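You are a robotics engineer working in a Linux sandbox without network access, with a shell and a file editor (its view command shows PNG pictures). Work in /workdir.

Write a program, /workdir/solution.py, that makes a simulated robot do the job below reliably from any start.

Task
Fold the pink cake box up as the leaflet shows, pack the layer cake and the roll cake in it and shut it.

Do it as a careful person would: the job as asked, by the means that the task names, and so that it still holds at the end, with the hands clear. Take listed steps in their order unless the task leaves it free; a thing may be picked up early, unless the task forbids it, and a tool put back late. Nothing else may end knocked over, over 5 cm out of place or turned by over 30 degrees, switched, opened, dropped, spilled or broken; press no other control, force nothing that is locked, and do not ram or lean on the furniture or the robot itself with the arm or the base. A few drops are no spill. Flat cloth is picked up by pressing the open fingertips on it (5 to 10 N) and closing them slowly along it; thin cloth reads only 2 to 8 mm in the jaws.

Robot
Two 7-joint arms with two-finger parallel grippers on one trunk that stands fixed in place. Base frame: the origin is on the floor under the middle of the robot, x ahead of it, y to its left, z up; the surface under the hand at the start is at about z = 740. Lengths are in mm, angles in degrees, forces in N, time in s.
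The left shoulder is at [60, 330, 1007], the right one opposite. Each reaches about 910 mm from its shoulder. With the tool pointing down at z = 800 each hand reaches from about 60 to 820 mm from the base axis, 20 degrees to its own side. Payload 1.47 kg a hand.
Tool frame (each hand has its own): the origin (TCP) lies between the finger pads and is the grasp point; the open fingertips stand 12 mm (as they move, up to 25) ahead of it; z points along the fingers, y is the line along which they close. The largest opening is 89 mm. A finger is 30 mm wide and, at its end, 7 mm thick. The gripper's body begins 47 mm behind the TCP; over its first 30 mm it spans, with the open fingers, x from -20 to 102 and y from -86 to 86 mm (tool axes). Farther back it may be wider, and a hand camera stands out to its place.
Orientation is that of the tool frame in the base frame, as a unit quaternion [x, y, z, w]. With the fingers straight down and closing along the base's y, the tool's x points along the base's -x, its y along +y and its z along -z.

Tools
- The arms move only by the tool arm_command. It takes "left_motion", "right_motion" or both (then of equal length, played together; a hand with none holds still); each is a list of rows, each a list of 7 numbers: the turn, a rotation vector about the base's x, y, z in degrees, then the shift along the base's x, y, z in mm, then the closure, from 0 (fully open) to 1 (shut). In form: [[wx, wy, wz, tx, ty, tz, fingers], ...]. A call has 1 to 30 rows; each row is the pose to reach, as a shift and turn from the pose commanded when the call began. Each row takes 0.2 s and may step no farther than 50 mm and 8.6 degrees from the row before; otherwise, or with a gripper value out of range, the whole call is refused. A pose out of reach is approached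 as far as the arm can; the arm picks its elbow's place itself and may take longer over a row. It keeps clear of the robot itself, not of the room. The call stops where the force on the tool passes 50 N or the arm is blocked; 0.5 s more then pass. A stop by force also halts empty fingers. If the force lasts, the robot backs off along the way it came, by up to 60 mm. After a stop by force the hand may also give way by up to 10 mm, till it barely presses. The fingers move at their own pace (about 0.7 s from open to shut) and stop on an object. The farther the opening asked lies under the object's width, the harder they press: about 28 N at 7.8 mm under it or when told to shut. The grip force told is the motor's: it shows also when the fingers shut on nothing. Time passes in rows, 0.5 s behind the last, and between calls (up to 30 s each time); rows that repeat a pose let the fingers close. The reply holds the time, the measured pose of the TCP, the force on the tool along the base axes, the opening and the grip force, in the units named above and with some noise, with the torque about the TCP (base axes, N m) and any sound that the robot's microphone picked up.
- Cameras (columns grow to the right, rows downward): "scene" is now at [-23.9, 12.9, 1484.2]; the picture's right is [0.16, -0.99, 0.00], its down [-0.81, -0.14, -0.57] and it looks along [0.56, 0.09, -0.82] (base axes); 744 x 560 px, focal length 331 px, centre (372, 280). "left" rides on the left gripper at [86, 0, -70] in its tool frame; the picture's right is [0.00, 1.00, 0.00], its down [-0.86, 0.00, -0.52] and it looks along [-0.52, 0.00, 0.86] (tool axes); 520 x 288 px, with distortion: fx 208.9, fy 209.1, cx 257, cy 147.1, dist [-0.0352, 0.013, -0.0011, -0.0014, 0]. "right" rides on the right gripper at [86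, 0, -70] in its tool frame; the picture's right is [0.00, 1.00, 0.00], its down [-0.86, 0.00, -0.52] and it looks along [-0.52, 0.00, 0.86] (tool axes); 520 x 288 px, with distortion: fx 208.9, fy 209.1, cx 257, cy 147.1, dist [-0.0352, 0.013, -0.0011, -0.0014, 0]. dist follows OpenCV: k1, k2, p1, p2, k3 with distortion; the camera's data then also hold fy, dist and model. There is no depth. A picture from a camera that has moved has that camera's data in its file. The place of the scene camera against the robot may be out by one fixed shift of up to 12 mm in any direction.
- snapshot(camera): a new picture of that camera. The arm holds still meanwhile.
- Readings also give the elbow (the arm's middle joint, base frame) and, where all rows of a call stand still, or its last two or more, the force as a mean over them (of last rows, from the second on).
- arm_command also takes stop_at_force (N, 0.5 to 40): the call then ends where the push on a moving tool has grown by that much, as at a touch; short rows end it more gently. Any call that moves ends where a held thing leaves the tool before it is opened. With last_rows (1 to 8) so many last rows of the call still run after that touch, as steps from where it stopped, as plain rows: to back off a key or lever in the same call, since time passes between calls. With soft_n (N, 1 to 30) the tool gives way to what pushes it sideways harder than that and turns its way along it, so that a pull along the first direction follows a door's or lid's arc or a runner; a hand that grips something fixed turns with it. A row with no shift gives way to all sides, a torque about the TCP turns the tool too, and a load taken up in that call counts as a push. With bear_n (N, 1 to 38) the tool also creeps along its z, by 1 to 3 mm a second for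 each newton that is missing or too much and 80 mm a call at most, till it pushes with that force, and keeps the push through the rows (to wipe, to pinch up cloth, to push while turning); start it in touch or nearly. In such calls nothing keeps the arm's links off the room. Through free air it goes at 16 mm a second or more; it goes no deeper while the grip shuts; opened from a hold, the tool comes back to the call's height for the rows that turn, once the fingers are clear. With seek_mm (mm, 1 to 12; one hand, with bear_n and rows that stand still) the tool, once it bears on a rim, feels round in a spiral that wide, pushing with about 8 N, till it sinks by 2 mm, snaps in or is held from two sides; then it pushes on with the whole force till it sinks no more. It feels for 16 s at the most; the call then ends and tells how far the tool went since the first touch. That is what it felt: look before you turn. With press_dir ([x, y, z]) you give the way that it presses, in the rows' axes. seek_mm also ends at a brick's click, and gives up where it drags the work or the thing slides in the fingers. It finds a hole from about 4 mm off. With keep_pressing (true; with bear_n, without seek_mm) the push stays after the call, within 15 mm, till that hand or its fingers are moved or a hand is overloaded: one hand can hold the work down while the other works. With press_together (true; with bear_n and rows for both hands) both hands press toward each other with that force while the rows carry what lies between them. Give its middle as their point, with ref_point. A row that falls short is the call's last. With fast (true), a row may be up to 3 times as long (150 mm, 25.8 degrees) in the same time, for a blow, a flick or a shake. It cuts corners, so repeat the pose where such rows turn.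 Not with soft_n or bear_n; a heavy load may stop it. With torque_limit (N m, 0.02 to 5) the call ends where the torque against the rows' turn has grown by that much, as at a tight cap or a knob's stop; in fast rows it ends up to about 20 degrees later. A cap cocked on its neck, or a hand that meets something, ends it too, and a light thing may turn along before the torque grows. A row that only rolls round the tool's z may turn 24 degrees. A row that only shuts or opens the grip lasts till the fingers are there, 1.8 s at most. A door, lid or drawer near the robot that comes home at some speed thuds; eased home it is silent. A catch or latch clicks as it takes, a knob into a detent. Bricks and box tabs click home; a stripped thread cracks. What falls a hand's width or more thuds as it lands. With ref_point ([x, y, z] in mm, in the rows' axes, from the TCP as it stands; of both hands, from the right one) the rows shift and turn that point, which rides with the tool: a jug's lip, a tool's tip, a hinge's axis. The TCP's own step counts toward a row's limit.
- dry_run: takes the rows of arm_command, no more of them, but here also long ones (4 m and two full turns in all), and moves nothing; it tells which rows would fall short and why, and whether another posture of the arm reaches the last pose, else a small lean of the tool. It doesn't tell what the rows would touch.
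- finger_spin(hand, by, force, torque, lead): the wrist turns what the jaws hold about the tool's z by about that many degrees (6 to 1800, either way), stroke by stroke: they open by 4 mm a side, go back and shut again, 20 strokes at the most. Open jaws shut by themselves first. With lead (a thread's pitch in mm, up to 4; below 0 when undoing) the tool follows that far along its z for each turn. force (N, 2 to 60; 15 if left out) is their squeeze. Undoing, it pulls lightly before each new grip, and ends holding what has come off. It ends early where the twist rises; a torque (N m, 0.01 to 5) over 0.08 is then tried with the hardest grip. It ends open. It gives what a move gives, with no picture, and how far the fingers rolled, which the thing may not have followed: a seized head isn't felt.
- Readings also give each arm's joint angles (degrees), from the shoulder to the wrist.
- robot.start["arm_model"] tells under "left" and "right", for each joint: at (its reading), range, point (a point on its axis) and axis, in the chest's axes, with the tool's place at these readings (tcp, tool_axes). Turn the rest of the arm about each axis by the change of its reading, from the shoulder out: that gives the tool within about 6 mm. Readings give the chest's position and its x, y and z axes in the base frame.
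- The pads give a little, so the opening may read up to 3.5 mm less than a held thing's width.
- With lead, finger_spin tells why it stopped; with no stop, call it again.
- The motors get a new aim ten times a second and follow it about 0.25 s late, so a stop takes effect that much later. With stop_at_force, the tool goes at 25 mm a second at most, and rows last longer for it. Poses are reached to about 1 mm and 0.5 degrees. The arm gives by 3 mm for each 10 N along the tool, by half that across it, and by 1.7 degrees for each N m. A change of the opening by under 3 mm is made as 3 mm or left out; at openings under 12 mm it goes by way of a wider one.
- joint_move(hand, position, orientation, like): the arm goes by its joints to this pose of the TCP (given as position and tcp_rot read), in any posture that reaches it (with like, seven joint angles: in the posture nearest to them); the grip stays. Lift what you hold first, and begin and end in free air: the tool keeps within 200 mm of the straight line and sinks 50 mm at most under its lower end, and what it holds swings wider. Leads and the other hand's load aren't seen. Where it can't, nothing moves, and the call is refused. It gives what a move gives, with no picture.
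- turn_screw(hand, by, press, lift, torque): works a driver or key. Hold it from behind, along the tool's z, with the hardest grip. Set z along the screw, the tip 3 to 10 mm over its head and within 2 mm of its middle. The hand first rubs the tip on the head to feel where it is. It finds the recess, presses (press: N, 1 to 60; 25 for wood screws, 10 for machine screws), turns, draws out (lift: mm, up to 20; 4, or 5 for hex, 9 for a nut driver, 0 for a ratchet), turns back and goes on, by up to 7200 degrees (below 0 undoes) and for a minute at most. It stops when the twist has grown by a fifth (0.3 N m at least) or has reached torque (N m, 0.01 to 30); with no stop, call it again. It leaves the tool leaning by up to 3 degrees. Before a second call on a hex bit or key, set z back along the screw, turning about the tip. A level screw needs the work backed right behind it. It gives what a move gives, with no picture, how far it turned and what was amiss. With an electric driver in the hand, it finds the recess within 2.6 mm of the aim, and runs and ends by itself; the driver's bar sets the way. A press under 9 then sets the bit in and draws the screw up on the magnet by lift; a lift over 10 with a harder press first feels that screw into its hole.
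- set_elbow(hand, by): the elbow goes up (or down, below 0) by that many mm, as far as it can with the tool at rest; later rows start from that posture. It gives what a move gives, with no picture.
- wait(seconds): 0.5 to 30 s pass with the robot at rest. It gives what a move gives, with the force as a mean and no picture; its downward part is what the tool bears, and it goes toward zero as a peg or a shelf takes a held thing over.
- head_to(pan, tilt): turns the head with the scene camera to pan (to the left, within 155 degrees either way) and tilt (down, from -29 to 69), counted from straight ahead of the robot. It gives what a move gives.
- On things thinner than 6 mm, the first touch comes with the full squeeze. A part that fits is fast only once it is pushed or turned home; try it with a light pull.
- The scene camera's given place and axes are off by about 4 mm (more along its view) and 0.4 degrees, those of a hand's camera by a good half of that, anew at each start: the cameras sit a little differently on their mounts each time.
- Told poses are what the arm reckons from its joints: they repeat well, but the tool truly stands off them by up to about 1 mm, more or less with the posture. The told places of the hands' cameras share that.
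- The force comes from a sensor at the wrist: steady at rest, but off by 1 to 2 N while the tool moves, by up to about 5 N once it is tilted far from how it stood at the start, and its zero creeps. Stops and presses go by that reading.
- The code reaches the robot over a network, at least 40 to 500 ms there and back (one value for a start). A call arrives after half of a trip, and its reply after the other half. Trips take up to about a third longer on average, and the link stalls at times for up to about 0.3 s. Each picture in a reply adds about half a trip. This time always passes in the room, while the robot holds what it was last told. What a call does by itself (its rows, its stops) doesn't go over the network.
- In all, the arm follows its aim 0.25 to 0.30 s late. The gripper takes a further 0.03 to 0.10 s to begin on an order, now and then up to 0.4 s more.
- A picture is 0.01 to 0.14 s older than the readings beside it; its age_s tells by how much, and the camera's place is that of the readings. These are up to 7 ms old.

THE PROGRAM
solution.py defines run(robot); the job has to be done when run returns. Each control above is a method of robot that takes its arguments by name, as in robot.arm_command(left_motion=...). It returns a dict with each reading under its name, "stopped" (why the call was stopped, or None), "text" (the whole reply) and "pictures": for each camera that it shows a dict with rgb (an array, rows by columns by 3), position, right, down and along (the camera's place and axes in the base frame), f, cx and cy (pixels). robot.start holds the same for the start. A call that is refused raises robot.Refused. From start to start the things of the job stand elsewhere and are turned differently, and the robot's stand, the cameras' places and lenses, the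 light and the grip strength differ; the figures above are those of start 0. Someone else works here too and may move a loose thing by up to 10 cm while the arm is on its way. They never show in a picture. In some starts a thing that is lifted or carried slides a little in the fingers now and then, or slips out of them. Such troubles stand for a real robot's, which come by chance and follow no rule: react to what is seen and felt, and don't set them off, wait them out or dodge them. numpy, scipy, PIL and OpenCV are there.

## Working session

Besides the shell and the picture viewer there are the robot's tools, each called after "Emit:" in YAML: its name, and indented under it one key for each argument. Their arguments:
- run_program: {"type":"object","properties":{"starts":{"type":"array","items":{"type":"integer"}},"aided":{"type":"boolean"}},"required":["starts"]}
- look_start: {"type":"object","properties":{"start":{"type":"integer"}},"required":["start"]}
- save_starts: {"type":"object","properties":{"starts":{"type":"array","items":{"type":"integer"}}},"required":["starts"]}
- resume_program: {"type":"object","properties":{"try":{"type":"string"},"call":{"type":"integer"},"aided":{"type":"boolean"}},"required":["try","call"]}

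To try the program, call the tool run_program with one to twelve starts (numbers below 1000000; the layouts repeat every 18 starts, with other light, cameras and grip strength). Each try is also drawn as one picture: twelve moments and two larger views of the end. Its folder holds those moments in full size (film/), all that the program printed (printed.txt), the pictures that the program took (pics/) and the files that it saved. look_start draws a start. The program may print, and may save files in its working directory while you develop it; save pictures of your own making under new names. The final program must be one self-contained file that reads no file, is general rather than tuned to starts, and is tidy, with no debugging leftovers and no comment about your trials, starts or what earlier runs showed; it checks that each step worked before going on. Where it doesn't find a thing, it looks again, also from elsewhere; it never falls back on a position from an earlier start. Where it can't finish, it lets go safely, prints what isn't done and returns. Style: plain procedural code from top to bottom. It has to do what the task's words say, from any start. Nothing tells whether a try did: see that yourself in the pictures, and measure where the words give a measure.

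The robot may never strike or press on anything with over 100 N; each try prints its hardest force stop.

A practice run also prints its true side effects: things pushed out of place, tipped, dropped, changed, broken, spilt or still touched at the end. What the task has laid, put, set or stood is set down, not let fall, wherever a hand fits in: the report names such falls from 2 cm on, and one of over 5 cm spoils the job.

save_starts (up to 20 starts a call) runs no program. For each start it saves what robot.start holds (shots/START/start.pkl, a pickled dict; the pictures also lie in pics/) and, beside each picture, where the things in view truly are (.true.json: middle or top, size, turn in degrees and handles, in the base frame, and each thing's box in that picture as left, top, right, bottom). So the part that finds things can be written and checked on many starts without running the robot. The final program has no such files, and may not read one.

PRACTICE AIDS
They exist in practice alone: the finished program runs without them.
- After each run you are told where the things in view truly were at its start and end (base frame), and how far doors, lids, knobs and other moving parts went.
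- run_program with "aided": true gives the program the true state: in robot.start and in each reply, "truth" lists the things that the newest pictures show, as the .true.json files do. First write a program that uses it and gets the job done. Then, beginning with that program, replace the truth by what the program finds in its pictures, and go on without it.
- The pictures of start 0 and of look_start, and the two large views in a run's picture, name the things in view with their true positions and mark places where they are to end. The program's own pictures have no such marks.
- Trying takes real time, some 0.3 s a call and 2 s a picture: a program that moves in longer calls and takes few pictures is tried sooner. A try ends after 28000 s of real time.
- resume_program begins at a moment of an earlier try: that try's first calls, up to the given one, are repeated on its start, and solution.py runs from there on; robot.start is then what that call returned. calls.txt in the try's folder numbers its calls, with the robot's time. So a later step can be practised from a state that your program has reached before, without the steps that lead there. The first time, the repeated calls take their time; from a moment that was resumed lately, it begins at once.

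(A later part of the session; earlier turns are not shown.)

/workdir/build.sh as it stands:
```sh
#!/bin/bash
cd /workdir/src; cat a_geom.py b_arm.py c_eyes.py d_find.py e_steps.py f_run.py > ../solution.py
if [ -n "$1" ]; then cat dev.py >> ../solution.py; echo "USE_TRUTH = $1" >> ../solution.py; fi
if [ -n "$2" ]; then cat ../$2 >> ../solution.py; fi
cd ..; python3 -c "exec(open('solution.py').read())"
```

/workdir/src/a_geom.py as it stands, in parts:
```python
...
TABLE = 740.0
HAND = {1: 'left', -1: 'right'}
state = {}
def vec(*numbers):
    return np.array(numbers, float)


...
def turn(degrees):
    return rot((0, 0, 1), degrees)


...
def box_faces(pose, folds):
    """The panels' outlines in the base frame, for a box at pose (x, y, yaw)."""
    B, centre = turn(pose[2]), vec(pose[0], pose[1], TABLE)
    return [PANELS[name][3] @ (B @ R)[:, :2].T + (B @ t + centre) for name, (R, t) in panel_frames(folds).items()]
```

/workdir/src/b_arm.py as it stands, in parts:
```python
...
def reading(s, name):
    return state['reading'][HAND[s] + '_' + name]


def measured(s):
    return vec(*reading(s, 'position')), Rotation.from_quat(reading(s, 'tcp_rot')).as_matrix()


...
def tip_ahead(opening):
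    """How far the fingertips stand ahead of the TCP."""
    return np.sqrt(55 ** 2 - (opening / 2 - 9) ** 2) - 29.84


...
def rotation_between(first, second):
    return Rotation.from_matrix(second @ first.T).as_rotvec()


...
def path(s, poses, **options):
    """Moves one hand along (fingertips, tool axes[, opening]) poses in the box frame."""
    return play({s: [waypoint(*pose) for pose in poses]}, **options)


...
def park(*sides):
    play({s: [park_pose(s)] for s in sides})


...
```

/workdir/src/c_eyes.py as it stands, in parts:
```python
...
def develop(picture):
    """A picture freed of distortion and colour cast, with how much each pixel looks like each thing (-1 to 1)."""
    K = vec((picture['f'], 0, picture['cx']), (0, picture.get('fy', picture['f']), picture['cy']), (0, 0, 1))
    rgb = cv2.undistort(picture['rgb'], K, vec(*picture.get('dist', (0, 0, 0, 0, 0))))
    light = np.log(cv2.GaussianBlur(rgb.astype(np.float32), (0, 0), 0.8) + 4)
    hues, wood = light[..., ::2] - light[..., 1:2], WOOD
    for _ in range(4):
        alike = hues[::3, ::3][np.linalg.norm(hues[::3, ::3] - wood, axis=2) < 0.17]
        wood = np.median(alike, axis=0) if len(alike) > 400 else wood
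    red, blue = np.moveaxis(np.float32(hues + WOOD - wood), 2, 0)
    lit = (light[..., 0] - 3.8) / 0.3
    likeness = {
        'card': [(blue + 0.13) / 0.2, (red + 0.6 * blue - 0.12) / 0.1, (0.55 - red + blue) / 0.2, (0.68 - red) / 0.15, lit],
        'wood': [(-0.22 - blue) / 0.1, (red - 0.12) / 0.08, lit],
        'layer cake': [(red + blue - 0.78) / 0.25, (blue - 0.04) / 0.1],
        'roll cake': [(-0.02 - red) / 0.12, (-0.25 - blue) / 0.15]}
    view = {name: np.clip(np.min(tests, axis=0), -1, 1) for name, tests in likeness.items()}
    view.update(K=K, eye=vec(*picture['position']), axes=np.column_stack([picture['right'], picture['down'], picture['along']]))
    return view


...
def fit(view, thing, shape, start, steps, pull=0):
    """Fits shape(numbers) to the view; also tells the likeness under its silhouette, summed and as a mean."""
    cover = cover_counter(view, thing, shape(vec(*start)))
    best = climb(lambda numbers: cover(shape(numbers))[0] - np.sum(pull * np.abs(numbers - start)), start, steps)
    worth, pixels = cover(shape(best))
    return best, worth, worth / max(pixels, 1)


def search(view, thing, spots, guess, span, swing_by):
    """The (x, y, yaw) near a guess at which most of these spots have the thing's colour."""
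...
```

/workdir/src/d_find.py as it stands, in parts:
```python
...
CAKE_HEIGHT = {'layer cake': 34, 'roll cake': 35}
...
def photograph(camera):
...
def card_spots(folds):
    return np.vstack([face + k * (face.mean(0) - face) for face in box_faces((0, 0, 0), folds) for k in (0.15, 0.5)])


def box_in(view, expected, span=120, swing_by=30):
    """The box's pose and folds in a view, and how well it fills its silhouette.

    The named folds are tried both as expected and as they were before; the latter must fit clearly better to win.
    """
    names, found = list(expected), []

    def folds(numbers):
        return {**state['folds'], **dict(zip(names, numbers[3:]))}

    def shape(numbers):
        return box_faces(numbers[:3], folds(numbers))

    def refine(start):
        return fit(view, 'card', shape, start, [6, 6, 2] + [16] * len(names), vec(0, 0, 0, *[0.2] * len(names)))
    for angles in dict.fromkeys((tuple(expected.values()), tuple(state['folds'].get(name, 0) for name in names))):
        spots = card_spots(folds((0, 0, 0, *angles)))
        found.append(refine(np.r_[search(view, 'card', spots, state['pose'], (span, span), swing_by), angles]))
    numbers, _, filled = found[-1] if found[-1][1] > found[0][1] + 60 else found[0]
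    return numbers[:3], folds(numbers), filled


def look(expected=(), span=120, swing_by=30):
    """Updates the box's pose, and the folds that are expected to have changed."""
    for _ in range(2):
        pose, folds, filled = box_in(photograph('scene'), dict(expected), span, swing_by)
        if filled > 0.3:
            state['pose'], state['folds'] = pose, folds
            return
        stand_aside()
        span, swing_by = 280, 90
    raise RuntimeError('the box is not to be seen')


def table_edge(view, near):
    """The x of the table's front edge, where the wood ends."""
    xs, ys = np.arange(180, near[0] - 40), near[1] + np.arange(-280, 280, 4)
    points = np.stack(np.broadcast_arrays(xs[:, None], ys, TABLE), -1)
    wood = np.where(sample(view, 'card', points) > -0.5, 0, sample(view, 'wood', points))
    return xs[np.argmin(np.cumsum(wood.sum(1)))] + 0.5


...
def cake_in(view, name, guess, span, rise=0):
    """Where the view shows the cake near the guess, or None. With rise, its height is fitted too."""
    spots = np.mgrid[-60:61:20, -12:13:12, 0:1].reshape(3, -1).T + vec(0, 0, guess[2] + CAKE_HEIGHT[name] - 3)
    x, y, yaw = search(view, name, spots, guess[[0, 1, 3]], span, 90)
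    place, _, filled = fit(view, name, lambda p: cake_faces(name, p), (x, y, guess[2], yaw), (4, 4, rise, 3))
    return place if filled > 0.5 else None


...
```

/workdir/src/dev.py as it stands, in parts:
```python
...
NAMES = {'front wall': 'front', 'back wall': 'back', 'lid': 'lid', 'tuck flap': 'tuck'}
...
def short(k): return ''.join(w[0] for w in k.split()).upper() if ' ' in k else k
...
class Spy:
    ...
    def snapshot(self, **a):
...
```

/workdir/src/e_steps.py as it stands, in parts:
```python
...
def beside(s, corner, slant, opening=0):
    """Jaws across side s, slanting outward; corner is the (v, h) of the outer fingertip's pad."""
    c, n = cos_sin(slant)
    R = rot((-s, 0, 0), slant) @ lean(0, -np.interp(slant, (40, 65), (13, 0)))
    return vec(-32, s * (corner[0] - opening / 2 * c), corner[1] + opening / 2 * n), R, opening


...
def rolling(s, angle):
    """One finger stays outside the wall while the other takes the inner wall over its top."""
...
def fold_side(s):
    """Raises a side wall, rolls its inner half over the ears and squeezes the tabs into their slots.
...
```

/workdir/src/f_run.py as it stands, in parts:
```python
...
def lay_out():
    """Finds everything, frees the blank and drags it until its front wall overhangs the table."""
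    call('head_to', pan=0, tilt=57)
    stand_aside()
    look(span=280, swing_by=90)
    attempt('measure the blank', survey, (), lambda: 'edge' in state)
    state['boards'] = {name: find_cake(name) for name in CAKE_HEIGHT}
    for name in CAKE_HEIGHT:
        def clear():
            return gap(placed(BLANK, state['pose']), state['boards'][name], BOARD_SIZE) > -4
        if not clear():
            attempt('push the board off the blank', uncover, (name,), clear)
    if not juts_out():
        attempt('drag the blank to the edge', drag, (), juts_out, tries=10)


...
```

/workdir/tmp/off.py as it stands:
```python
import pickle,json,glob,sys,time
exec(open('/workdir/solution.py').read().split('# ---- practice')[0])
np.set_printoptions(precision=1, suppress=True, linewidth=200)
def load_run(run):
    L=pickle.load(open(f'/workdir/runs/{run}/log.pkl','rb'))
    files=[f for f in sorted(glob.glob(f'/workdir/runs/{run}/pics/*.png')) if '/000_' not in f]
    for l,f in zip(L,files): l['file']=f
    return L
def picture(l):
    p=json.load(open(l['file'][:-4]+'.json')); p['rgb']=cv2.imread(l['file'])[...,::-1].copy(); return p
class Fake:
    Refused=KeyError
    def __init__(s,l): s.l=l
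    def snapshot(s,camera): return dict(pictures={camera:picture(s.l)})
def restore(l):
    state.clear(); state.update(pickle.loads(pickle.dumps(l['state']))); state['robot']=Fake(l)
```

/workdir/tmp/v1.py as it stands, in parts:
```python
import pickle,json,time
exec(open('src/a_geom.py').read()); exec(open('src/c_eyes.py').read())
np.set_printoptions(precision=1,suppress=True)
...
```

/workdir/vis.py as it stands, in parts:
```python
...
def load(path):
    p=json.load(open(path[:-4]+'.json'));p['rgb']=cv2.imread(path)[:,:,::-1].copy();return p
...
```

Emit:
run_program:
  starts: [9,2,4,15]
  aided: true

```text
start 9: the program ran to its end; ended at 486 s after 173 calls; force stops 1, the hardest at 53 N; side effects: none; picture: runs/049_start9/film.png
truly, at the start (base frame, mm): pink cake box middle [377.0, 116.0, 741.0], turned -81.0 degrees; layer cake middle [523.0, 374.0, 769.0], turned 102.0 degrees; pink cake box inside top [381.0, 117.0, 742.0], turned -81.0 degrees; roll cake middle [607.0, -270.0, 769.0], turned 150.0 degrees; pink cake box left back ear middle [448.0, 250.0, 741.0], turned to 0.0 degrees (shut 90.0, open 0.0); pink cake box left lid wing middle [544.0, 253.0, 741.0], turned to 0.0 degrees (shut 90.0, open 0.0); pink cake box left wall top middle [353.0, 270.0, 741.0], turned to 0.0 degrees (shut 90.0, open 0.0); black work board middle [523.0, 374.0, 746.0], turned 102.0 degrees; pink cake box left outer wall middle [358.0, 239.0, 741.0], turned to 0.0 degrees (shut 90.0, open 0.0); pink cake box left inner wall middle [348.0, 301.0, 741.0], turned to 0.0 degrees (shut 90.0, open 0.0); pink cake box back wall middle [469.0, 130.0, 741.0], turned to -0.0 degrees (shut 90.0, open 0.0); pink cake box lid middle [559.0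, 145.0, 741.0], turned to 0.0 degrees (shut 90.0, open 0.0); pink cake box left front ear middle [268.0, 222.0, 741.0], turned to -0.0 degrees (shut 90.0, open 0.0); pink cake box tuck flap middle [646.0, 159.0, 741.0], turned to -0.0 degrees (shut 90.0, open 0.0); pink cake box right inner wall middle [407.0, -69.0, 741.0], turned to 0.0 degrees (shut 90.0, open 0.0); pink cake box right wall top middle [402.0, -38.0, 741.0], turned to 0.0 degrees (shut 90.0, open 0.0)
truly, at the end (base frame, mm): pink cake box middle [371.0, 0.0, 741.0], turned -90.0 degrees; layer cake middle [523.0, 374.0, 769.0], turned 102.0 degrees; pink cake box inside top [375.0, 0.0, 742.0], turned -90.0 degrees; roll cake middle [607.0, -270.0, 769.0], turned 150.0 degrees; black work board middle [523.0, 374.0, 746.0], turned 102.0 degrees; pink cake box right inner wall middle [372.0, -188.0, 741.0], turned to 0.3 degrees (shut 90.0, open 0.0); pink cake box left inner wall middle [370.0, 125.0, 808.0], turned to 8.1 degrees (shut 90.0, open 0.0); pink cake box left wall top middle [370.0, 139.0, 780.0], turned to 70.0 degrees (shut 90.0, open 0.0); pink cake box right lid wing middle [453.0, -109.0, 863.0], turned to 0.2 degrees (shut 90.0, open 0.0); pink cake box left lid wing middle [452.0, 109.0, 862.0], turned to -1.4 degrees (shut 90.0, open 0.0); pink cake box right wall top middle [372.0, -157.0, 741.0], turned to 0.5 degrees (shut 90.0, open 0.0); pink cake box left outer wall middle [370.0, 118.0, 759.0], turned to 39.3 degrees (shut 90.0, open 0.0); pink cake box right outer wall middle [371.0, -125.0, 741.0], turned to -0.0 degrees (shut 90.0, open 0.0); pink cake box left front ear middle [333.0, 96.0, 771.0], turned to 84.5 degrees (shut 90.0, open 0.0); pink cake box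 right front ear middle [334.0, -94.0, 771.0], turned to 90.1 degrees (shut 90.0, open 0.0); red work board middle [607.0, -270.0, 746.0], turned 150.0 degrees
truly, parts that move: pink cake box left back ear turns from 90 (shut) to 0 (open) degrees: 0 at the start, -1.1 to 162.6 on the way, 89.5 at the end; pink cake box left lid wing turns from 90 (shut) to 0 (open) degrees: 0 at the start, -3 to 0.1 on the way, -1.4 at the end; pink cake box left wall top turns from 90 (shut) to 0 (open) degrees: 0 at the start, -15.4 to 112.9 on the way, 70 at the end; pink cake box left outer wall turns from 90 (shut) to 0 (open) degrees: 0 at the start, -0.9 to 90.9 on the way, 39.3 at the end; pink cake box left inner wall turns from 90 (shut) to 0 (open) degrees: 0 at the start, -12.4 to 112.6 on the way, 8.1 at the end; pink cake box back wall turns from 90 (shut) to 0 (open) degrees: -0 at the start, -1.6 to 91.7 on the way, 81.4 at the end; pink cake box lid turns from 90 (shut) to 0 (open) degrees: 0 at the start, -1.3 to 12.1 on the way, 0.3 at the end; pink cake box left front ear turns from 90 (shut) to 0 (open) degrees: -0 at the start, -9.9 to 164.8 on the way, 84.5 at the end
   7 find the things [377. 116.   9.] err [-4.2  3.5  0.1] 
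     survey [-0.3 -0.6  0. ] edge 248.0 corr [ 4.5 -3.4 -1.1 -0. ]
  27 measure the blank [377. 116.   9.] err [-0.3 -0.8  0.1] 
      scene layer [523. 374. 752. 102.] err [-2.5 -0.8  0.   0.5]
      scene roll  [ 607. -270.  752.  150.] err [-3.   2.   0.   0.4]
  44 drag the blank to  [357.  95.   9.] err [-0.2 -0.8 -0.1] 
  89 raise the front wa [359.  95.   8.] err [-0.8  0.5  0.2] front=nan/83
 121 lift the lid [249.   0.  -4.] err [-2.  -0.2  0.5] back=nan/33 lid=nan/0
 135 move the box off t [370.   2.   0.] err [-0.8  0.2  0.4] back=nan/31
 186 raise the back wal [369.   2.   1.] err [-0.7  0.1 -0.6] back=nan/81 lid=nan/2
 238 fold the left ears [370.   3.   1.] err [-1.9 -0.6 -0.4] LFE=98/97 LBE=97/98 back=nan/63 front=nan/68
      front ear by hand 97
 290 fold the right ear [370.   3.   1.] err [-1.8 -0.4 -0.4] RFE=99/97 RBE=96/97 back=nan/63 front=nan/68
      front ear by hand 97
 304 straighten the fro [369.  -1.   0.] err [-0.9  0.5  0. ] front=nan/87 back=nan/64
 362 fold the left wall [370.   1.   0.] err [-1.7 -0.6 -0.1] LO=51/50 LT=40/85 LI=57/95 LFE=89/90 LBE=90/44 back=nan/80
 424 fold the left wall [370.   1.   0.] err [-1.1 -0.3  0.1] LO=51/52 LT=40/24 LI=62/77 LFE=90/90 LBE=90/90 back=nan/79
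   [stop] fold the left wall stopped in row 5 (left hand): the force on the tool passed its limit at 53 N (the readings are from after the 
Trouble while trying to fold the left wall: stopped in row 5 (left hand): the force on the tool passed its limit at 53 N (the readings are from after the stop); the commanded pose is now the measured one
 480 fold the left wall [371.   0.   0.] err [-1.4 -1.1  0.2] LO=39/43 LT=70/85 LI=8/95 LFE=84/90 LBE=nan/90 back=nan/81
Not done: could not fold the left wall (it did not work in 3 tries); the steps after it are left undone.

start 2: the program ran to its end; ended at 590 s after 203 calls; force stops 0; side effects: layer board was pushed out of place; picture: runs/049_start2/film.png
truly, at the start (base frame, mm): pink cake box middle [411.0, 98.0, 741.0], turned -60.0 degrees; layer cake middle [604.0, 328.0, 771.0], turned 33.0 degrees; pink cake box inside top [414.0, 100.0, 742.0], turned -60.0 degrees; roll cake middle [608.0, -270.0, 769.0], turned -143.0 degrees; pink cake box left lid wing middle [516.0, 287.0, 741.0], turned to -0.0 degrees (shut 90.0, open 0.0); black work board middle [604.0, 328.0, 748.0], turned 33.0 degrees; pink cake box left back ear middle [428.0, 249.0, 741.0], turned to 0.0 degrees (shut 90.0, open 0.0); pink cake box lid middle [570.0, 191.0, 741.0], turned to -0.1 degrees (shut 90.0, open 0.0); pink cake box tuck flap middle [646.0, 236.0, 741.0], turned to -0.1 degrees (shut 90.0, open 0.0); pink cake box back wall middle [491.0, 145.0, 741.0], turned to 0.0 degrees (shut 90.0, open 0.0); pink cake box left wall top middle [332.0, 233.0, 741.0], turned to 0.0 degrees (shut 90.0, open 0.0); pink cake box left outer wall middle [348.0, 206.0, 741.0], turned to 0.0 degrees (shut 90.0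, open 0.0); pink cake box left inner wall middle [316.0, 259.0, 741.0], turned to 0.0 degrees (shut 90.0, open 0.0); pink cake box right lid wing middle [627.0, 98.0, 741.0], turned to 0.0 degrees (shut 90.0, open 0.0); pink cake box left front ear middle [271.0, 157.0, 741.0], turned to 0.0 degrees (shut 90.0, open 0.0); pink cake box right back ear middle [551.0, 39.0, 741.0], turned to -0.0 degrees (shut 90.0, open 0.0)
truly, at the end (base frame, mm): pink cake box middle [367.0, -10.0, 741.0], turned -85.0 degrees; layer cake middle [550.0, 410.0, 769.0], turned 33.0 degrees; pink cake box inside top [371.0, -10.0, 742.0], turned -85.0 degrees; roll cake middle [608.0, -270.0, 769.0], turned -143.0 degrees; black work board middle [550.0, 409.0, 746.0], turned 33.0 degrees; pink cake box right inner wall middle [385.0, -196.0, 742.0], turned to 0.4 degrees (shut 90.0, open 0.0); pink cake box left inner wall middle [355.0, 115.0, 802.0], turned to 8.4 degrees (shut 90.0, open 0.0); pink cake box left lid wing middle [439.0, 107.0, 862.0], turned to -1.5 degrees (shut 90.0, open 0.0); pink cake box left wall top middle [354.0, 132.0, 776.0], turned to 80.0 degrees (shut 90.0, open 0.0); pink cake box right wall top middle [382.0, -166.0, 741.0], turned to 0.6 degrees (shut 90.0, open 0.0); pink cake box right lid wing middle [459.0, -111.0, 862.0], turned to 0.2 degrees (shut 90.0, open 0.0); pink cake box right outer wall middle [379.0, -134.0, 741.0], turned to -0.0 degrees (shut 90.0, open 0.0); pink cake box right front ear middle [339.0, -104.0, 770.0], turned to 94.1 degrees (shut 90.0, open 0.0); pink cake box left outer wall middle [356.0, 109.0, 758.0], turned to 34.8 degrees (shut 90.0, open 0.0); pink cake box right back ear middle [415.0, -98.0, 772.0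], turned to 93.3 degrees (shut 90.0, open 0.0); pink cake box left front ear middle [321.0, 82.0, 770.0], turned to 84.3 degrees (shut 90.0, open 0.0)
truly, parts that move: pink cake box left lid wing turns from 90 (shut) to 0 (open) degrees: -0 at the start, -3.9 to 0.2 on the way, -1.5 at the end; pink cake box left back ear turns from 90 (shut) to 0 (open) degrees: 0 at the start, -1.1 to 160.3 on the way, 92.8 at the end; pink cake box lid turns from 90 (shut) to 0 (open) degrees: -0.1 at the start, -0.9 to 13 on the way, -0.9 at the end; pink cake box tuck flap turns from 90 (shut) to 0 (open) degrees: -0.1 at the start, -0.1 to 1.4 on the way, 1.1 at the end; pink cake box back wall turns from 90 (shut) to 0 (open) degrees: 0 at the start, -1.8 to 91.7 on the way, 81.7 at the end; pink cake box left wall top turns from 90 (shut) to 0 (open) degrees: 0 at the start, -14 to 148.2 on the way, 80 at the end; pink cake box left outer wall turns from 90 (shut) to 0 (open) degrees: 0 at the start, -1 to 90.7 on the way, 34.8 at the end; pink cake box left inner wall turns from 90 (shut) to 0 (open) degrees: 0 at the start, -39.1 to 132.3 on the way, 8.4 at the end
   9 find the things [411.  98.  30.] err [  2.2 -10.6   0.4] 
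     survey [ 0.8 -1.   0.7] edge 253.5 corr [ 0.5  7.  -2.5  0.4]
  30 measure the blank [411.  98.  30.] err [ 0.8 -1.   0.7] 
      scene layer [604. 328. 753.  33.] err [ 1.   0.5 -1.   0.4]
      scene roll  [ 608. -270.  752. -143.] err [ 4.6  4.4  0.  -0.1]
      scene layer [550. 410. 752.  33.] err [-3.9 -1.8  0.   1.5]
  66 push the board off [411.  98.  30.] err [ 0.6 -0.3  1.1] 
  81 drag the blank to  [355.  60.  32.] err [ 1.7 -0.5  0.3] 
 128 raise the front wa [356.  62.  32.] err [ 1.3 -1.2  0.2] front=86/83
 165 lift the lid [244.   2.  -6.] err [ 1.1 -0.3  0.1] back=nan/2 lid=nan/-2
 200 lift the lid [252.   0.  -4.] err [ 1.4 -0.4  0.4] back=nan/34 lid=nan/0
 215 move the box off t [379.   2.   0.] err [0.4 0.2 0.8] back=nan/33
 268 raise the back wal [378.   2.   0.] err [0.5 1.  0.9] back=nan/81 lid=nan/2
 321 fold the left ears [379.   2.   0.] err [1.1 0.7 0.9] LFE=98/97 LBE=95/94 back=nan/64 front=nan/64
      front ear by hand 97
 376 fold the right ear [379.   2.   0.] err [0.1 1.3 0.7] RFE=97/97 RBE=100/94 back=nan/61 front=nan/64
      front ear by hand 97
 391 straighten the fro [380.   0.   0.] err [0.5 1.2 0.8] front=nan/87 back=nan/62
 451 fold the left wall [379.   1.   0.] err [1.1 1.1 1.1] LO=51/50 LT=26/86 LI=71/95 LFE=90/90 LBE=90/44 back=nan/80
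Trouble while trying to fold the left wall: a hand fell short of its pose
The left hand could not move away freely: a hand fell short of its pose
 508 fold the left wall [378.   0.   2.] err [-0.1  1.1  0.9] LO=33/38 LT=75/85 LI=8/95 LFE=84/90 LBE=90/93 back=nan/81
Trouble while trying to fold the left wall: a hand fell short of its pose
 584 fold the left wall [367. -10.   5.] err [1.3 1.  1.1] LO=35/39 LT=80/85 LI=8/95 LFE=84/90 LBE=nan/90 back=nan/80
Not done: could not fold the left wall (it did not work in 3 tries); the steps after it are left undone.

start 4: the program ran to its end; ended at 716 s after 270 calls; force stops 0; side effects: none; picture: runs/049_start4/film.png
truly, at the start (base frame, mm): pink cake box middle [562.0, -28.0, 741.0], turned -108.0 degrees; layer cake middle [671.0, 388.0, 769.0], turned -150.0 degrees; pink cake box inside top [566.0, -29.0, 742.0], turned -108.0 degrees; roll cake middle [711.0, -298.0, 769.0], turned -155.0 degrees; pink cake box left front ear middle [513.0, 116.0, 741.0], turned to -0.0 degrees (shut 90.0, open 0.0); pink cake box front wall middle [474.0, 1.0, 741.0], turned to 0.0 degrees (shut 90.0, open 0.0); pink cake box left outer wall middle [601.0, 91.0, 741.0], turned to 0.0 degrees (shut 90.0, open 0.0); pink cake box left wall top middle [610.0, 121.0, 741.0], turned to 0.0 degrees (shut 90.0, open 0.0); pink cake box left inner wall middle [620.0, 150.0, 741.0], turned to 0.0 degrees (shut 90.0, open 0.0); pink cake box right front ear middle [438.0, -115.0, 741.0], turned to -0.0 degrees (shut 90.0, open 0.0); pink cake box left back ear middle [686.0, 60.0, 741.0], turned to 0.0 degrees (shut 90.0, open 0.0); pink cake box back wall middle [650.0, -57.0, 741.0], turned to -0.0 degrees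 (shut 90.0, open 0.0); pink cake box right outer wall middle [523.0, -147.0, 741.0], turned to 0.0 degrees (shut 90.0, open 0.0); pink cake box right wall top middle [513.0, -176.0, 741.0], turned to 0.0 degrees (shut 90.0, open 0.0); black work board middle [671.0, 388.0, 746.0], turned -150.0 degrees
truly, at the end (base frame, mm): pink cake box middle [486.0, 0.0, 741.0], turned -91.0 degrees; layer cake middle [671.0, 388.0, 769.0], turned -150.0 degrees; pink cake box inside top [490.0, 0.0, 742.0], turned -91.0 degrees; roll cake middle [711.0, -298.0, 769.0], turned -155.0 degrees; pink cake box right wall top middle [484.0, -94.0, 799.0], turned to 82.5 degrees (shut 90.0, open 0.0); pink cake box left wall top middle [489.0, 94.0, 799.0], turned to 82.6 degrees (shut 90.0, open 0.0); pink cake box right lid wing middle [539.0, -88.0, 866.0], turned to 92.0 degrees (shut 90.0, open 0.0); black work board middle [671.0, 388.0, 746.0], turned -150.0 degrees; pink cake box left lid wing middle [544.0, 85.0, 866.0], turned to 91.5 degrees (shut 90.0, open 0.0)
truly, parts that move: pink cake box left front ear turns from 90 (shut) to 0 (open) degrees: -0 at the start, -16.7 to 163.9 on the way, 89.6 at the end; pink cake box front wall turns from 90 (shut) to 0 (open) degrees: 0 at the start, 0 to 145.1 on the way, 89.7 at the end; pink cake box left outer wall turns from 90 (shut) to 0 (open) degrees: 0 at the start, -0.8 to 90.8 on the way, 89.6 at the end; pink cake box left wall top turns from 90 (shut) to 0 (open) degrees: 0 at the start, -0.1 to 102.6 on the way, 82.6 at the end; pink cake box left inner wall turns from 90 (shut) to 0 (open) degrees: 0 at the start, 0 to 105.3 on the way, 96.7 at the end; pink cake box right front ear turns from 90 (shut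) to 0 (open) degrees: -0 at the start, -16.7 to 166.6 on the way, 89.6 at the end; pink cake box left back ear turns from 90 (shut) to 0 (open) degrees: 0 at the start, -1.1 to 163.9 on the way, 89.9 at the end; pink cake box back wall turns from 90 (shut) to 0 (open) degrees: -0 at the start, -1.7 to 91.4 on the way, 84.2 at the end
9 RT=81/85 RI=98/95 RFE=90/90 RBE=90/90 back=nan/92
 506 move the box back [491.   1.   0.] err [-1.6 -0.1 -0.3] back=nan/87
 539 fold the tuck flap [490.   0.   0.] err [-3.   0.2 -0.8] tuck=nan/49 back=nan/87 lid=nan/1
 572 fold the left wing [487.   0.  -1.] err [-1.3  0.  -0.3] LW=92/88 back=nan/84 lid=nan/-2
 605 fold the right win [486.   0.  -1.] err [-0.1 -0.2 -0.9] RW=92/92 back=nan/84 lid=nan/-2
      scene layer [ 671.  388.  752. -150.] err [-0.2 -4.6  0.   0.1]
      left layer [ 671.  388.  752. -150.] err [-1.2  1.1 -1.9  0.3]
      left layer [ 671.  388.  752. -150.] err None
Trouble while trying to pack the layer cake: the hand camera does not show the layer cake
 629 pack the layer cak [486.   0.  -1.] err [-0.5 -0.2 -1. ] 
      scene layer [ 671.  388.  752. -150.] err None
      scene layer [ 671.  388.  752. -150.] err [ 1.5 -4.2  0.  -1.7]
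      left layer [ 671.  388.  752. -150.] err [-1.2  1.2 -2.6  0.4]
      left layer [ 671.  388.  752. -150.] err None
Trouble while trying to pack the layer cake: the hand camera does not show the layer cake
 649 pack the layer cak [486.   0.  -1.] err [-0.3 -0.4 -0.6] 
      scene layer [ 671.  388.  752. -150.] err None
      scene layer [ 671.  388.  752. -150.] err [ 1.5 -4.2  0.  -1.7]
      left layer [ 671.  388.  752. -150.] err [-1.   0.8 -2.3  0.2]
      left layer [ 671.  388.  752. -150.] err None
Trouble while trying to pack the layer cake: the hand camera does not show the layer cake
 669 pack the layer cak [486.   0.  -1.] err [-0.3 -0.4 -0.6] 
      scene layer [ 671.  388.  752. -150.] err None
      scene layer [ 671.  388.  752. -150.] err [ 1.5 -4.2  0.  -1.7]
      left layer [ 671.  388.  752. -150.] err [-1.2  0.9 -2.5  0.5]
      left layer [ 671.  388.  752. -150.] err None
Trouble while trying to pack the layer cake: the hand camera does not show the layer cake
 690 pack the layer cak [486.   0.  -1.] err [-0.3 -0.4 -0.6] 
      scene layer [ 671.  388.  752. -150.] err None
      scene layer [ 671.  388.  752. -150.] err [ 1.5 -4.2  0.  -1.7]
      left layer [ 671.  388.  752. -150.] err [-1.5  0.9 -3.4  0.4]
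      left layer [ 671.  388.  752. -150.] err None
Trouble while trying to pack the layer cake: the hand camera does not show the layer cake
 710 pack the layer cak [486.   0.  -1.] err [-0.3 -0.4 -0.6] 
      scene layer [ 671.  388.  752. -150.] err None
Not done: could not pack the layer cake (it did not work in 5 tries); the steps after it are left undone.

start 15: the program ran to its end; ended at 99 s after 47 calls; force stops 0; side effects: none; picture: runs/049_start15/film.png
truly, at the start (base frame, mm): pink cake box middle [395.0, -30.0, 741.0], turned -79.0 degrees; layer cake middle [528.0, 333.0, 769.0], turned 39.0 degrees; pink cake box inside top [399.0, -29.0, 742.0], turned -79.0 degrees; roll cake middle [599.0, -320.0, 769.0], turned 43.0 degrees; pink cake box right inner wall middle [432.0, -213.0, 741.0], turned to 0.0 degrees (shut 90.0, open 0.0); pink cake box right wall top middle [426.0, -183.0, 741.0], turned to 0.0 degrees (shut 90.0, open 0.0); pink cake box right outer wall middle [420.0, -152.0, 741.0], turned to 0.0 degrees (shut 90.0, open 0.0); pink cake box right back ear middle [508.0, -131.0, 741.0], turned to 0.0 degrees (shut 90.0, open 0.0); red work board middle [599.0, -320.0, 746.0], turned 43.0 degrees; pink cake box right front ear middle [330.0, -167.0, 741.0], turned to -0.0 degrees (shut 90.0, open 0.0); pink cake box left inner wall middle [358.0, 154.0, 741.0], turned to 0.0 degrees (shut 90.0, open 0.0); pink cake box left back ear middle [460.0, 108.0, 741.0], turned to 0.0 degrees (shut 90.0, open 0.0); pink cake box left wall top middle [364.0, 123.0, 741.0], turned to 0.0 degrees (shut 90.0, open 0.0); pink cake box left outer wall middle [370.0, 93.0, 741.0], turned to 0.0 degrees (shut 90.0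, open 0.0); pink cake box right lid wing middle [599.0, -100.0, 741.0], turned to 0.0 degrees (shut 90.0, open 0.0); pink cake box left lid wing middle [556.0, 114.0, 741.0], turned to 0.0 degrees (shut 90.0, open 0.0)
truly, at the end (base frame, mm): pink cake box middle [395.0, -30.0, 741.0], turned -79.0 degrees; layer cake middle [528.0, 333.0, 769.0], turned 39.0 degrees; pink cake box inside top [399.0, -29.0, 742.0], turned -79.0 degrees; roll cake middle [599.0, -320.0, 769.0], turned 43.0 degrees; black work board middle [528.0, 333.0, 746.0], turned 39.0 degrees; pink cake box right inner wall middle [432.0, -213.0, 741.0], turned to 0.0 degrees (shut 90.0, open 0.0); pink cake box right front ear middle [330.0, -167.0, 741.0], turned to -0.0 degrees (shut 90.0, open 0.0); pink cake box right wall top middle [426.0, -183.0, 741.0], turned to 0.0 degrees (shut 90.0, open 0.0); pink cake box left inner wall middle [358.0, 154.0, 741.0], turned to 0.0 degrees (shut 90.0, open 0.0); pink cake box right outer wall middle [420.0, -152.0, 741.0], turned to 0.0 degrees (shut 90.0, open 0.0); red work board middle [599.0, -320.0, 746.0], turned 43.0 degrees; pink cake box left wall top middle [364.0, 123.0, 741.0], turned to 0.0 degrees (shut 90.0, open 0.0); pink cake box left outer wall middle [370.0, 93.0, 741.0], turned to 0.0 degrees (shut 90.0, open 0.0); pink cake box left back ear middle [460.0, 108.0, 741.0], turned to 0.0 degrees (shut 90.0, open 0.0); pink cake box right back ear middle [508.0, -131.0, 741.0], turned to 0.0 degrees (shut 90.0, open 0.0)
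truly, parts that move: pink cake box right inner wall turns from 90 (shut) to 0 (open) degrees: 0 at the start, 0 to 0 on the way, 0 at the end; pink cake box right wall top turns from 90 (shut) to 0 (open) degrees: 0 at the start, 0 to 0 on the way, 0 at the end; pink cake box right outer wall turns from 90 (shut) to 0 (open) degrees: 0 at the start, 0 to 0 on the way, 0 at the end; pink cake box right back ear turns from 90 (shut) to 0 (open) degrees: 0 at the start, 0 to 0 on the way, 0 at the end; pink cake box right front ear turns from 90 (shut) to 0 (open) degrees: -0 at the start, -0 to -0 on the way, -0 at the end; pink cake box left inner wall turns from 90 (shut) to 0 (open) degrees: 0 at the start, 0 to 0 on the way, 0 at the end; pink cake box left back ear turns from 90 (shut) to 0 (open) degrees: 0 at the start, 0 to 0 on the way, 0 at the end; pink cake box left wall top turns from 90 (shut) to 0 (open) degrees: 0 at the start, 0 to 0 on the way, 0 at the end
   8 find the things [395. -30.  11.] err [ 7.8 -8.3  0.5] 
Trouble while trying to measure the blank: the two views of the blank disagree
  37 measure the blank [395. -30.  11.] err [ 7.8 -8.3  0.5] 
Trouble while trying to measure the blank: the two views of the blank disagree
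  65 measure the blank [395. -30.  11.] err [ 7.9 -8.5  0.6] 
Trouble while trying to measure the blank: the two views of the blank disagree
  93 measure the blank [395. -30.  11.] err [ 7.9 -8.5  0.6] 
Not done: could not measure the blank (it did not work in 3 tries); the steps after it are left undone.
```

```bash
cd /workdir && cat > tmp/t6.py <<'E'
exec(open('/workdir/tmp/off.py').read())
ims=[]
def add(l,a,b):
    restore(l); p=picture(l); v=photograph(l['camera']); m=np.dstack([v[a]*0,(v[b]+1)*127,(v[a]+1)*127]).astype(np.uint8); ims.append(np.vstack([p['rgb'][...,::-1],m])); return v
L=load_run('049_start15')
for k in (1,2):
    v=add(L[k],'card','wood'); p,_,f=box_in(v,{}); print(p,f,table_edge(v,p))
L=load_run('049_start4'); k=[i for i,l in enumerate(L) if 'pack' in l['task'] and l['camera']=='left'][1]
add(L[k],'layer cake','wood')
l=np.log(picture(L[k])['rgb']+4.); print((l[80:220:20,265,::2]-l[80:220:20,265,1:2]).round(2).tolist())
cv2.imwrite('tmp/m.png',np.hstack(ims))
E
python3 tmp/t6.py
```

```text
[425.4  18.8  36.2] 0.44621619141994034 252.5
[395.1 -29.9  11.2] 0.7524991899593448 251.5
[[0.84, 0.33], [0.85, 0.34], [0.82, 0.32], [0.8, 0.32], [0.75, 0.29], [0.63, 0.23], [0.44, 0.16]]
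```

View /workdir/tmp/m.png

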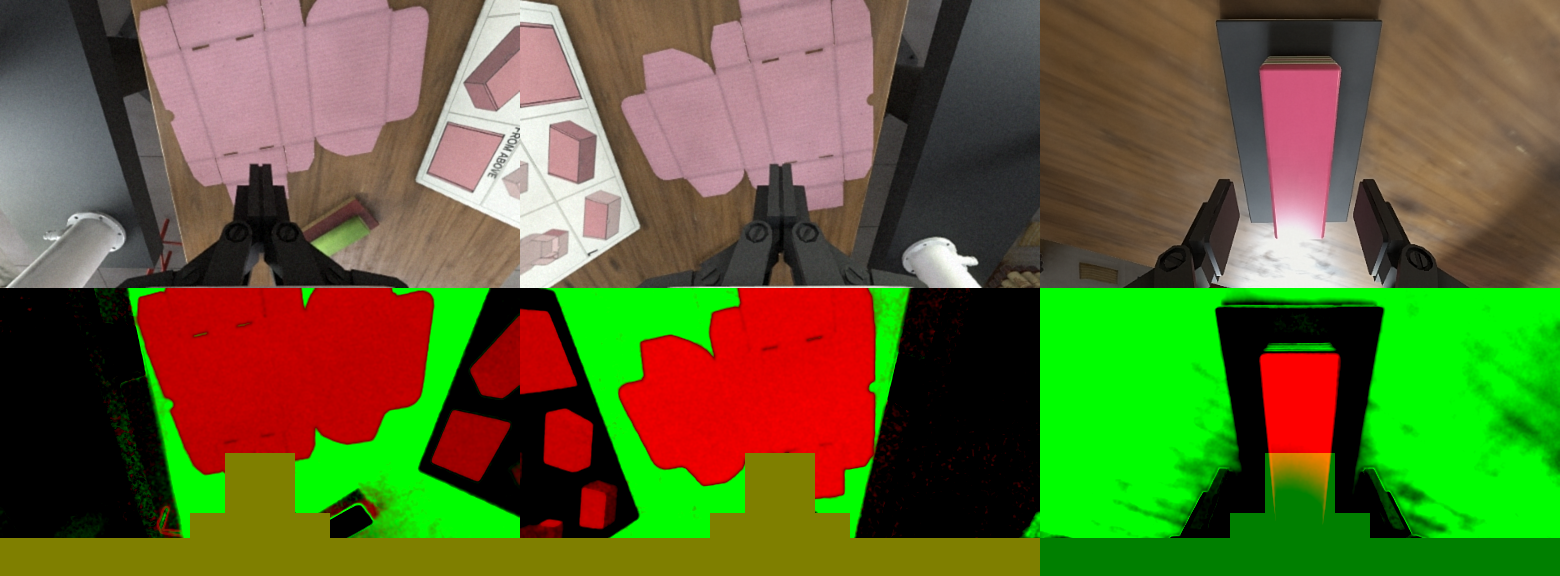

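```bash
cd /workdir && python3 - <<'E'
p='src/c_eyes.py'; s=open(p).read()
s=s.replace("""    view.update(K=K""","""    for name in CAKE_HEIGHT:
        # Glare tells neither for nor against a cake.
        view[name] = np.maximum(view[name], np.clip((light[..., 1] - 4.85) / 0.2, -1, 0))
    view.update(K=K""")
open(p,'w').write(s)
p='src/d_find.py'; s=open(p).read()
i=s.index("    names, found = list(expected), []"); j=s.index("def look(")
s=s[:i]+'''    names = list(expected)

    def folds(angles):
        return {**state['folds'], **dict(zip(names, angles))}

    def best_fit(angles):
        poses = [search(view, 'card', card_spots(folds(angles)), state['pose'], (span, span), swing_by), state['pose']]
        return max((fit(view, 'card', lambda numbers: box_faces(numbers[:3], folds(numbers[3:])), np.r_[pose, angles],
                        [6, 6, 2] + [16] * len(names), vec(0, 0, 0, *[0.2] * len(names))) for pose in poses),
                   key=lambda result: result[1])
    found = best_fit(list(expected.values()))
    before = best_fit([state['folds'].get(name, 0) for name in names]) if names else found
    numbers, _, filled = before if before[1] > found[1] + 60 else found
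    return numbers[:3], folds(numbers[3:]), filled


'''+s[j:]
s=s.replace("return place if filled > 0.5 else None","return place if filled > 0.3 else None")
open(p,'w').write(s)
p='src/dev.py'; s=open(p).read()
s+='''
def resume(robot, run_name, time_s, openings=(0, 0)):
    L = pickle.load(open('/workdir/runs/%s/log.pkl' % run_name, 'rb'))
    l = [l for l in L if l['time'] <= time_s + 0.5][-1]
    state.clear(); state.update(l['state']); state.update(robot=Spy(robot), reading=robot.start)
    for s, o in zip(HAND, openings): state[s] = (*measured(s), o)
def trace(pictures=()):
    global call
    inner = call
    def call(control, **a):
        r = inner(control, **a); out = '%5.1f %s' % (r['time_s'], control[:3])
        for s, h in HAND.items():
            p, R = measured(s); B = turn(state['pose'][2]); w = r[h + '_gripper_width']
            tip = (p + R[:, 2] * tip_ahead(w) - (*state['pose'][:2], TABLE)) @ B
            if h + '_motion' in a or control != 'arm_command':
                e = ''
                if h + '_motion' in a:
                    m = a[h + '_motion'][-1]; e = 'e%s r%.1f' % ((p - state[s][0] - m[3:6]).round(1), np.degrees(np.linalg.norm(rotation_between(Rotation.from_rotvec(np.radians(m[:3])).as_matrix() @ state[s][1], R))))
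                out += ' | %s %s w%.1f %s q%s' % (h[0], tip.round(), w, e, np.round(r[h + '_joint angles']).astype(int).tolist())
            out += ' F%s%s' % (h[0], np.round(r[h + '_force']).astype(int).tolist())
        t = r.get('truth') or []; t = t.get('things', t) if isinstance(t, dict) else t
        print(out, ' '.join('%s=%.0f' % (short(NAMES[x['name'][14:]]), x['now']) for x in t if x['name'][14:] in NAMES and NAMES[x['name'][14:]] in pictures))
        return r
'''
open(p,'w').write(s)
E
./build.sh False; python3 tmp/t6.py | head -2; grep -n snapshot runs/049_start9/calls.txt | awk '$2>280 && $2<370'; cat > x1.py <<'E'
def run(robot):
    resume(robot, '049_start9', 305); look({'front': 87, 'back': 75})
    trace(('left outer', 'left top', 'left inner', 'back', 'left back ear', 'left front ear'))
    fold_side(1); park(1, -1); look({'left outer': 90})
E
./build.sh False x1.py
```

```text
[396.4 -26.1  11.4] 0.46294872599617237 252.5
[395.1 -29.9  11.2] 0.7524991899593448 251.5
99:99 290.9 s snapshot
100:100 292.1 s snapshot
107:107 304.4 s snapshot
127:127 362.9 s snapshot
```

Emit:
resume_program:
  try: "049_start9"
  call: 106
  aided: true

```text
start 9: the program ran to its end; ended at 363 s after 21 calls; force stops 0; side effects: none; picture: runs/050_start9/film.png
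truly, at the start (base frame, mm): pink cake box middle [377.0, 116.0, 741.0], turned -81.0 degrees; layer cake middle [523.0, 374.0, 769.0], turned 102.0 degrees; pink cake box inside top [381.0, 117.0, 742.0], turned -81.0 degrees; roll cake middle [607.0, -270.0, 769.0], turned 150.0 degrees; pink cake box left back ear middle [448.0, 250.0, 741.0], turned to 0.0 degrees (shut 90.0, open 0.0); pink cake box left lid wing middle [544.0, 253.0, 741.0], turned to 0.0 degrees (shut 90.0, open 0.0); pink cake box left wall top middle [353.0, 270.0, 741.0], turned to 0.0 degrees (shut 90.0, open 0.0); black work board middle [523.0, 374.0, 746.0], turned 102.0 degrees; pink cake box left outer wall middle [358.0, 239.0, 741.0], turned to 0.0 degrees (shut 90.0, open 0.0); pink cake box left inner wall middle [348.0, 301.0, 741.0], turned to 0.0 degrees (shut 90.0, open 0.0); pink cake box back wall middle [469.0, 130.0, 741.0], turned to -0.0 degrees (shut 90.0, open 0.0); pink cake box lid middle [559.0, 145.0, 741.0], turned to 0.0 degrees (shut 90.0, open 0.0); pink cake box left front ear middle [268.0, 222.0, 741.0], turned to -0.0 degrees (shut 90.0, open 0.0); pink cake box tuck flap middle [646.0, 159.0, 741.0], turned to -0.0 degrees (shut 90.0, open 0.0); pink cake box right inner wall middle [407.0, -69.0, 741.0], turned to 0.0 degrees (shut 90.0, open 0.0); pink cake box right wall top middle [402.0, -38.0, 741.0], turned to 0.0 degrees (shut 90.0, open 0.0)
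truly, at the end (base frame, mm): pink cake box middle [369.0, 1.0, 741.0], turned -90.0 degrees; layer cake middle [523.0, 374.0, 769.0], turned 102.0 degrees; pink cake box inside top [373.0, 1.0, 742.0], turned -90.0 degrees; roll cake middle [607.0, -270.0, 769.0], turned 150.0 degrees; pink cake box left wall top middle [370.0, 133.0, 789.0], turned to 24.9 degrees (shut 90.0, open 0.0); pink cake box left lid wing middle [454.0, 110.0, 862.0], turned to -1.4 degrees (shut 90.0, open 0.0); pink cake box right lid wing middle [453.0, -109.0, 862.0], turned to 0.2 degrees (shut 90.0, open 0.0); pink cake box left inner wall middle [370.0, 109.0, 806.0], turned to 73.0 degrees (shut 90.0, open 0.0); pink cake box right inner wall middle [369.0, -186.0, 742.0], turned to 0.3 degrees (shut 90.0, open 0.0); pink cake box right wall top middle [369.0, -156.0, 742.0], turned to 0.5 degrees (shut 90.0, open 0.0); pink cake box left outer wall middle [370.0, 115.0, 764.0], turned to 51.4 degrees (shut 90.0, open 0.0); pink cake box left front ear middle [332.0, 95.0, 771.0], turned to 88.6 degrees (shut 90.0, open 0.0); pink cake box right front ear middle [331.0, -93.0, 771.0], turned to 89.9 degrees (shut 90.0, open 0.0); pink cake box right outer wall middle [369.0, -124.0, 741.0], turned to 0.6 degrees (shut 90.0, open 0.0); pink cake box left back ear middle [409.0, 94.0, 773.0], turned to 89.4 degrees (shut 90.0, open 0.0); pink cake box right back ear middle [409.0, -93.0, 773.0], turned to 90.0 degrees (shut 90.0, open 0.0)
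truly, parts that move: pink cake box left back ear turns from 90 (shut) to 0 (open) degrees: 0 at the start, -1.1 to 162.6 on the way, 89.4 at the end; pink cake box left lid wing turns from 90 (shut) to 0 (open) degrees: 0 at the start, -3.9 to 0.1 on the way, -1.4 at the end; pink cake box left wall top turns from 90 (shut) to 0 (open) degrees: 0 at the start, -16.4 to 52.5 on the way, 24.9 at the end; pink cake box left outer wall turns from 90 (shut) to 0 (open) degrees: 0 at the start, -0.9 to 90.9 on the way, 51.4 at the end; pink cake box left inner wall turns from 90 (shut) to 0 (open) degrees: 0 at the start, -12.7 to 137.9 on the way, 73 at the end; pink cake box back wall turns from 90 (shut) to 0 (open) degrees: -0 at the start, -1.6 to 91.7 on the way, 81 at the end; pink cake box lid turns from 90 (shut) to 0 (open) degrees: 0 at the start, -1.2 to 12.1 on the way, -1.2 at the end; pink cake box left front ear turns from 90 (shut) to 0 (open) degrees: -0 at the start, -9.9 to 164.8 on the way, 88.6 at the end
E=98
324.9 arm | l [  0. 230. 164.] w0.0 e[ 0.  -0.1 -0.6] r0.4 q[1, -49, 10, 171, 41, 39, -64] Fl[0, 0, 1] Fr[0, -1, 0] back=92 LFE=98 LBE=97
327.8 arm | l [-32. 238.  46.] w0.0 e[ 0.3 -0.9  0. ] r0.3 q[-8, 20, -19, 148, 63, 81, -81] Fl[1, 0, 2] Fr[0, -1, 0] LI=0 back=92 LT=-0 LO=0
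329.4 arm Fl[1, -1, 1] | r [  4. -94.   6.] w2.1 e[0.1 0.2 0.5] r0.2 q[139, -17, -115, 154, -49, 10, -110] Fr[0, 0, 1] LI=0 back=92 LT=-0 LO=0
332.1 arm | l [-32. 141.  93.] w0.0 e[ 0.2 -0.5  0.4] r0.3 q[1, 5, -10, 157, 75, 75, -72] Fl[1, 1, 1] Fr[0, -1, 1] LI=5 LT=5 LO=37 LFE=98 LBE=97 back=92
336.2 arm | l [-31. 101.  41.] w0.0 e[ 0.5  2.1 -0.2] r0.4 q[5, 17, -5, 154, 88, 71, -81] Fl[0, 5, 1] | r [  5. -94.   6.] w2.3 e[ 1.2 -0.8  1.1] r0.1 q[152, -15, -118, 148, -47, 25, -105] Fr[0, -4, 4] LT=-16 LFE=98 LO=82 LI=-13 LBE=97 back=92
339.2 arm | l [-32.  86.  74.] w0.0 e[ 0.1  3.2 -0.3] r0.5 q[7, 9, -3, 157, 88, 70, -75] Fl[-1, 7, 1] Fr[1, -6, 5] LT=14 LI=7 LFE=98 LO=91 LBE=109 back=92
340.9 arm | l [-32.  99.  46.] w0.0 e[ 0.3 -0.6 -0.3] r0.2 q[5, 16, -4, 155, 88, 71, -80] Fl[1, 0, 1] Fr[0, -2, 4] LT=2 LFE=98 LO=86 LI=1 LBE=97 back=92
342.9 arm | l [-32.  92.  74.] w56.7 e[-0.3 -0.6 -0. ] r0.3 q[1, 20, -4, 153, 87, 82, -83] Fl[0, 0, 0] Fr[0, -2, 4] LT=5 LI=5 LFE=98 LO=90 LBE=97 back=92
349.6 arm | l [-32.  85.  14.] w22.9 e[ 0.3 -0.5  0.3] r0.3 q[-36, 3, 76, 156, -41, 17, 79] Fl[0, -1, 3] Fr[0, -1, 1] LFE=90 LI=138 LO=90 LT=21 LBE=90 back=92
351.4 arm | l [-32.  93.  11.] w6.3 e[ 0.3 -0.1 -0.3] r0.4 q[-37, 2, 76, 157, -42, 16, 79] Fl[-1, 1, 1] Fr[0, -1, 1] LFE=90 LI=127 LO=90 LT=52 LBE=90 back=92
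352.9 arm | l [-32.  90.  16.] w30.4 e[-0.  -0.3  0. ] r0.4 q[-36, -3, 79, 158, -26, 14, 68] Fl[0, -1, 1] Fr[-1, 0, 1] LFE=90 LI=121 LO=89 LT=38 LBE=90 back=91
354.7 arm | l [-33. 184. 130.] w30.0 e[-0.7 -1.   0. ] r0.4 q[8, -40, 27, 165, 16, 41, 20] Fl[0, 0, 1] Fr[0, -1, 1] back=92 LI=73 LT=25
355.9 arm Fl[0, 0, 1] | r [  4. -94.  10.] w39.9 e[ 0.1 -0.2 -0. ] r0.1 q[150, -14, -116, 148, -45, 25, -107] Fr[0, 0, 0] back=81 LI=73 LT=25 LFE=89
359.9 arm Fl[0, 0, 1] | r [ -65. -113.  127.] w35.9 e[0.4 0.7 0.5] r0.3 q[82, -29, -39, 152, -22, 54, -30] Fr[0, 0, 0] LI=73 LT=25 LFE=89 LO=51 LBE=89
362.9 arm | l [-20. 250. 170.] w0.0 e[ 0.6 -0.3 -0.2] r0.3 q[0, -34, 14, 152, 9, 61, 8] Fl[0, 0, 1] | r [ -19. -250.  171.] w0.0 e[0.4 0.4 0.6] r0.3 q[48, -38, -30, 151, -20, 64, 33] Fr[0, 0, 1] LT=25 LI=73 LO=51 LFE=89 LBE=89
 362 straighten the fro [369.   1.   0.] err [-11.6  -5.6   3.8] LO=51/76
```

```bash
cd /workdir && cat runs/050_start9/calls.txt | tail -22 | paste -sd' '; cat >> src/dev.py <<'E'
def angles(names=None):
    t = state['reading'].get('truth') or []; t = t.get('things', t) if isinstance(t, dict) else t
    d = {NAMES[x['name'][14:]]: x['now'] for x in t if x['name'][14:] in NAMES}
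    b = [x for x in t if x['name'] == 'pink cake box']
    return ' '.join('%s=%.0f' % (short(k), d[k]) for k in sorted(d) if names is None or k in names) + (' box%s t%s' % (b[0]['centre'], b[0]['tilt']) if b else '')
def step(s, pose, names=None, **k):
    path(s, [pose], **k); p, R = measured(s)
    print(np.round(pose[0][1:]), 'o%.0f/%.1f' % (pose[2] if len(pose) > 2 else 0, reading(s, 'gripper_width')), 'e', (p - state[s][0])[1:], 'F', np.round(reading(s, 'force')), angles(names))
E
cat > x1.py <<'E'
def run(robot):
    resume(robot, '049_start9', 305); s = 1
    N = ('left top', 'left inner', 'left back ear', 'left front ear', 'right front ear', 'right back ear', 'left outer', 'front')
    for c in ((100, 73), (93, 74), (88, 74), (83, 74)): step(s, beside(s, c, 70), N, mm=6)
    robot.snapshot(camera='scene'); robot.snapshot(camera='right')
    path(s, [beside(s, corner, 70) for corner in ((100, 73), (100, 46))], mm=12)
    path(s, [beside(s, (98, 46), 80, opening) for opening in (0, 14, 28, 42, 57, 57)])
    for t in range(15, 100, 8): step(s, rolling(s, t), N)
    robot.snapshot(camera='scene'); robot.snapshot(camera='right')
E
./build.sh False x1.py
```

```text
106 304.2 s arm_command 107 304.3 s snapshot 108 312.0 s arm_command 109 313.2 s arm_command 110 318.9 s arm_command 111 321.2 s arm_command 112 324.9 s arm_command 113 327.8 s arm_command 114 329.4 s arm_command 115 332.1 s arm_command 116 336.2 s arm_command 117 339.2 s arm_command 118 340.9 s arm_command 119 342.9 s arm_command 120 349.6 s arm_command 121 351.4 s arm_command 122 352.9 s arm_command 123 354.7 s arm_command 124 355.9 s arm_command 125 359.9 s arm_command 126 362.9 s arm_command 127 363.0 s snapshot
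```

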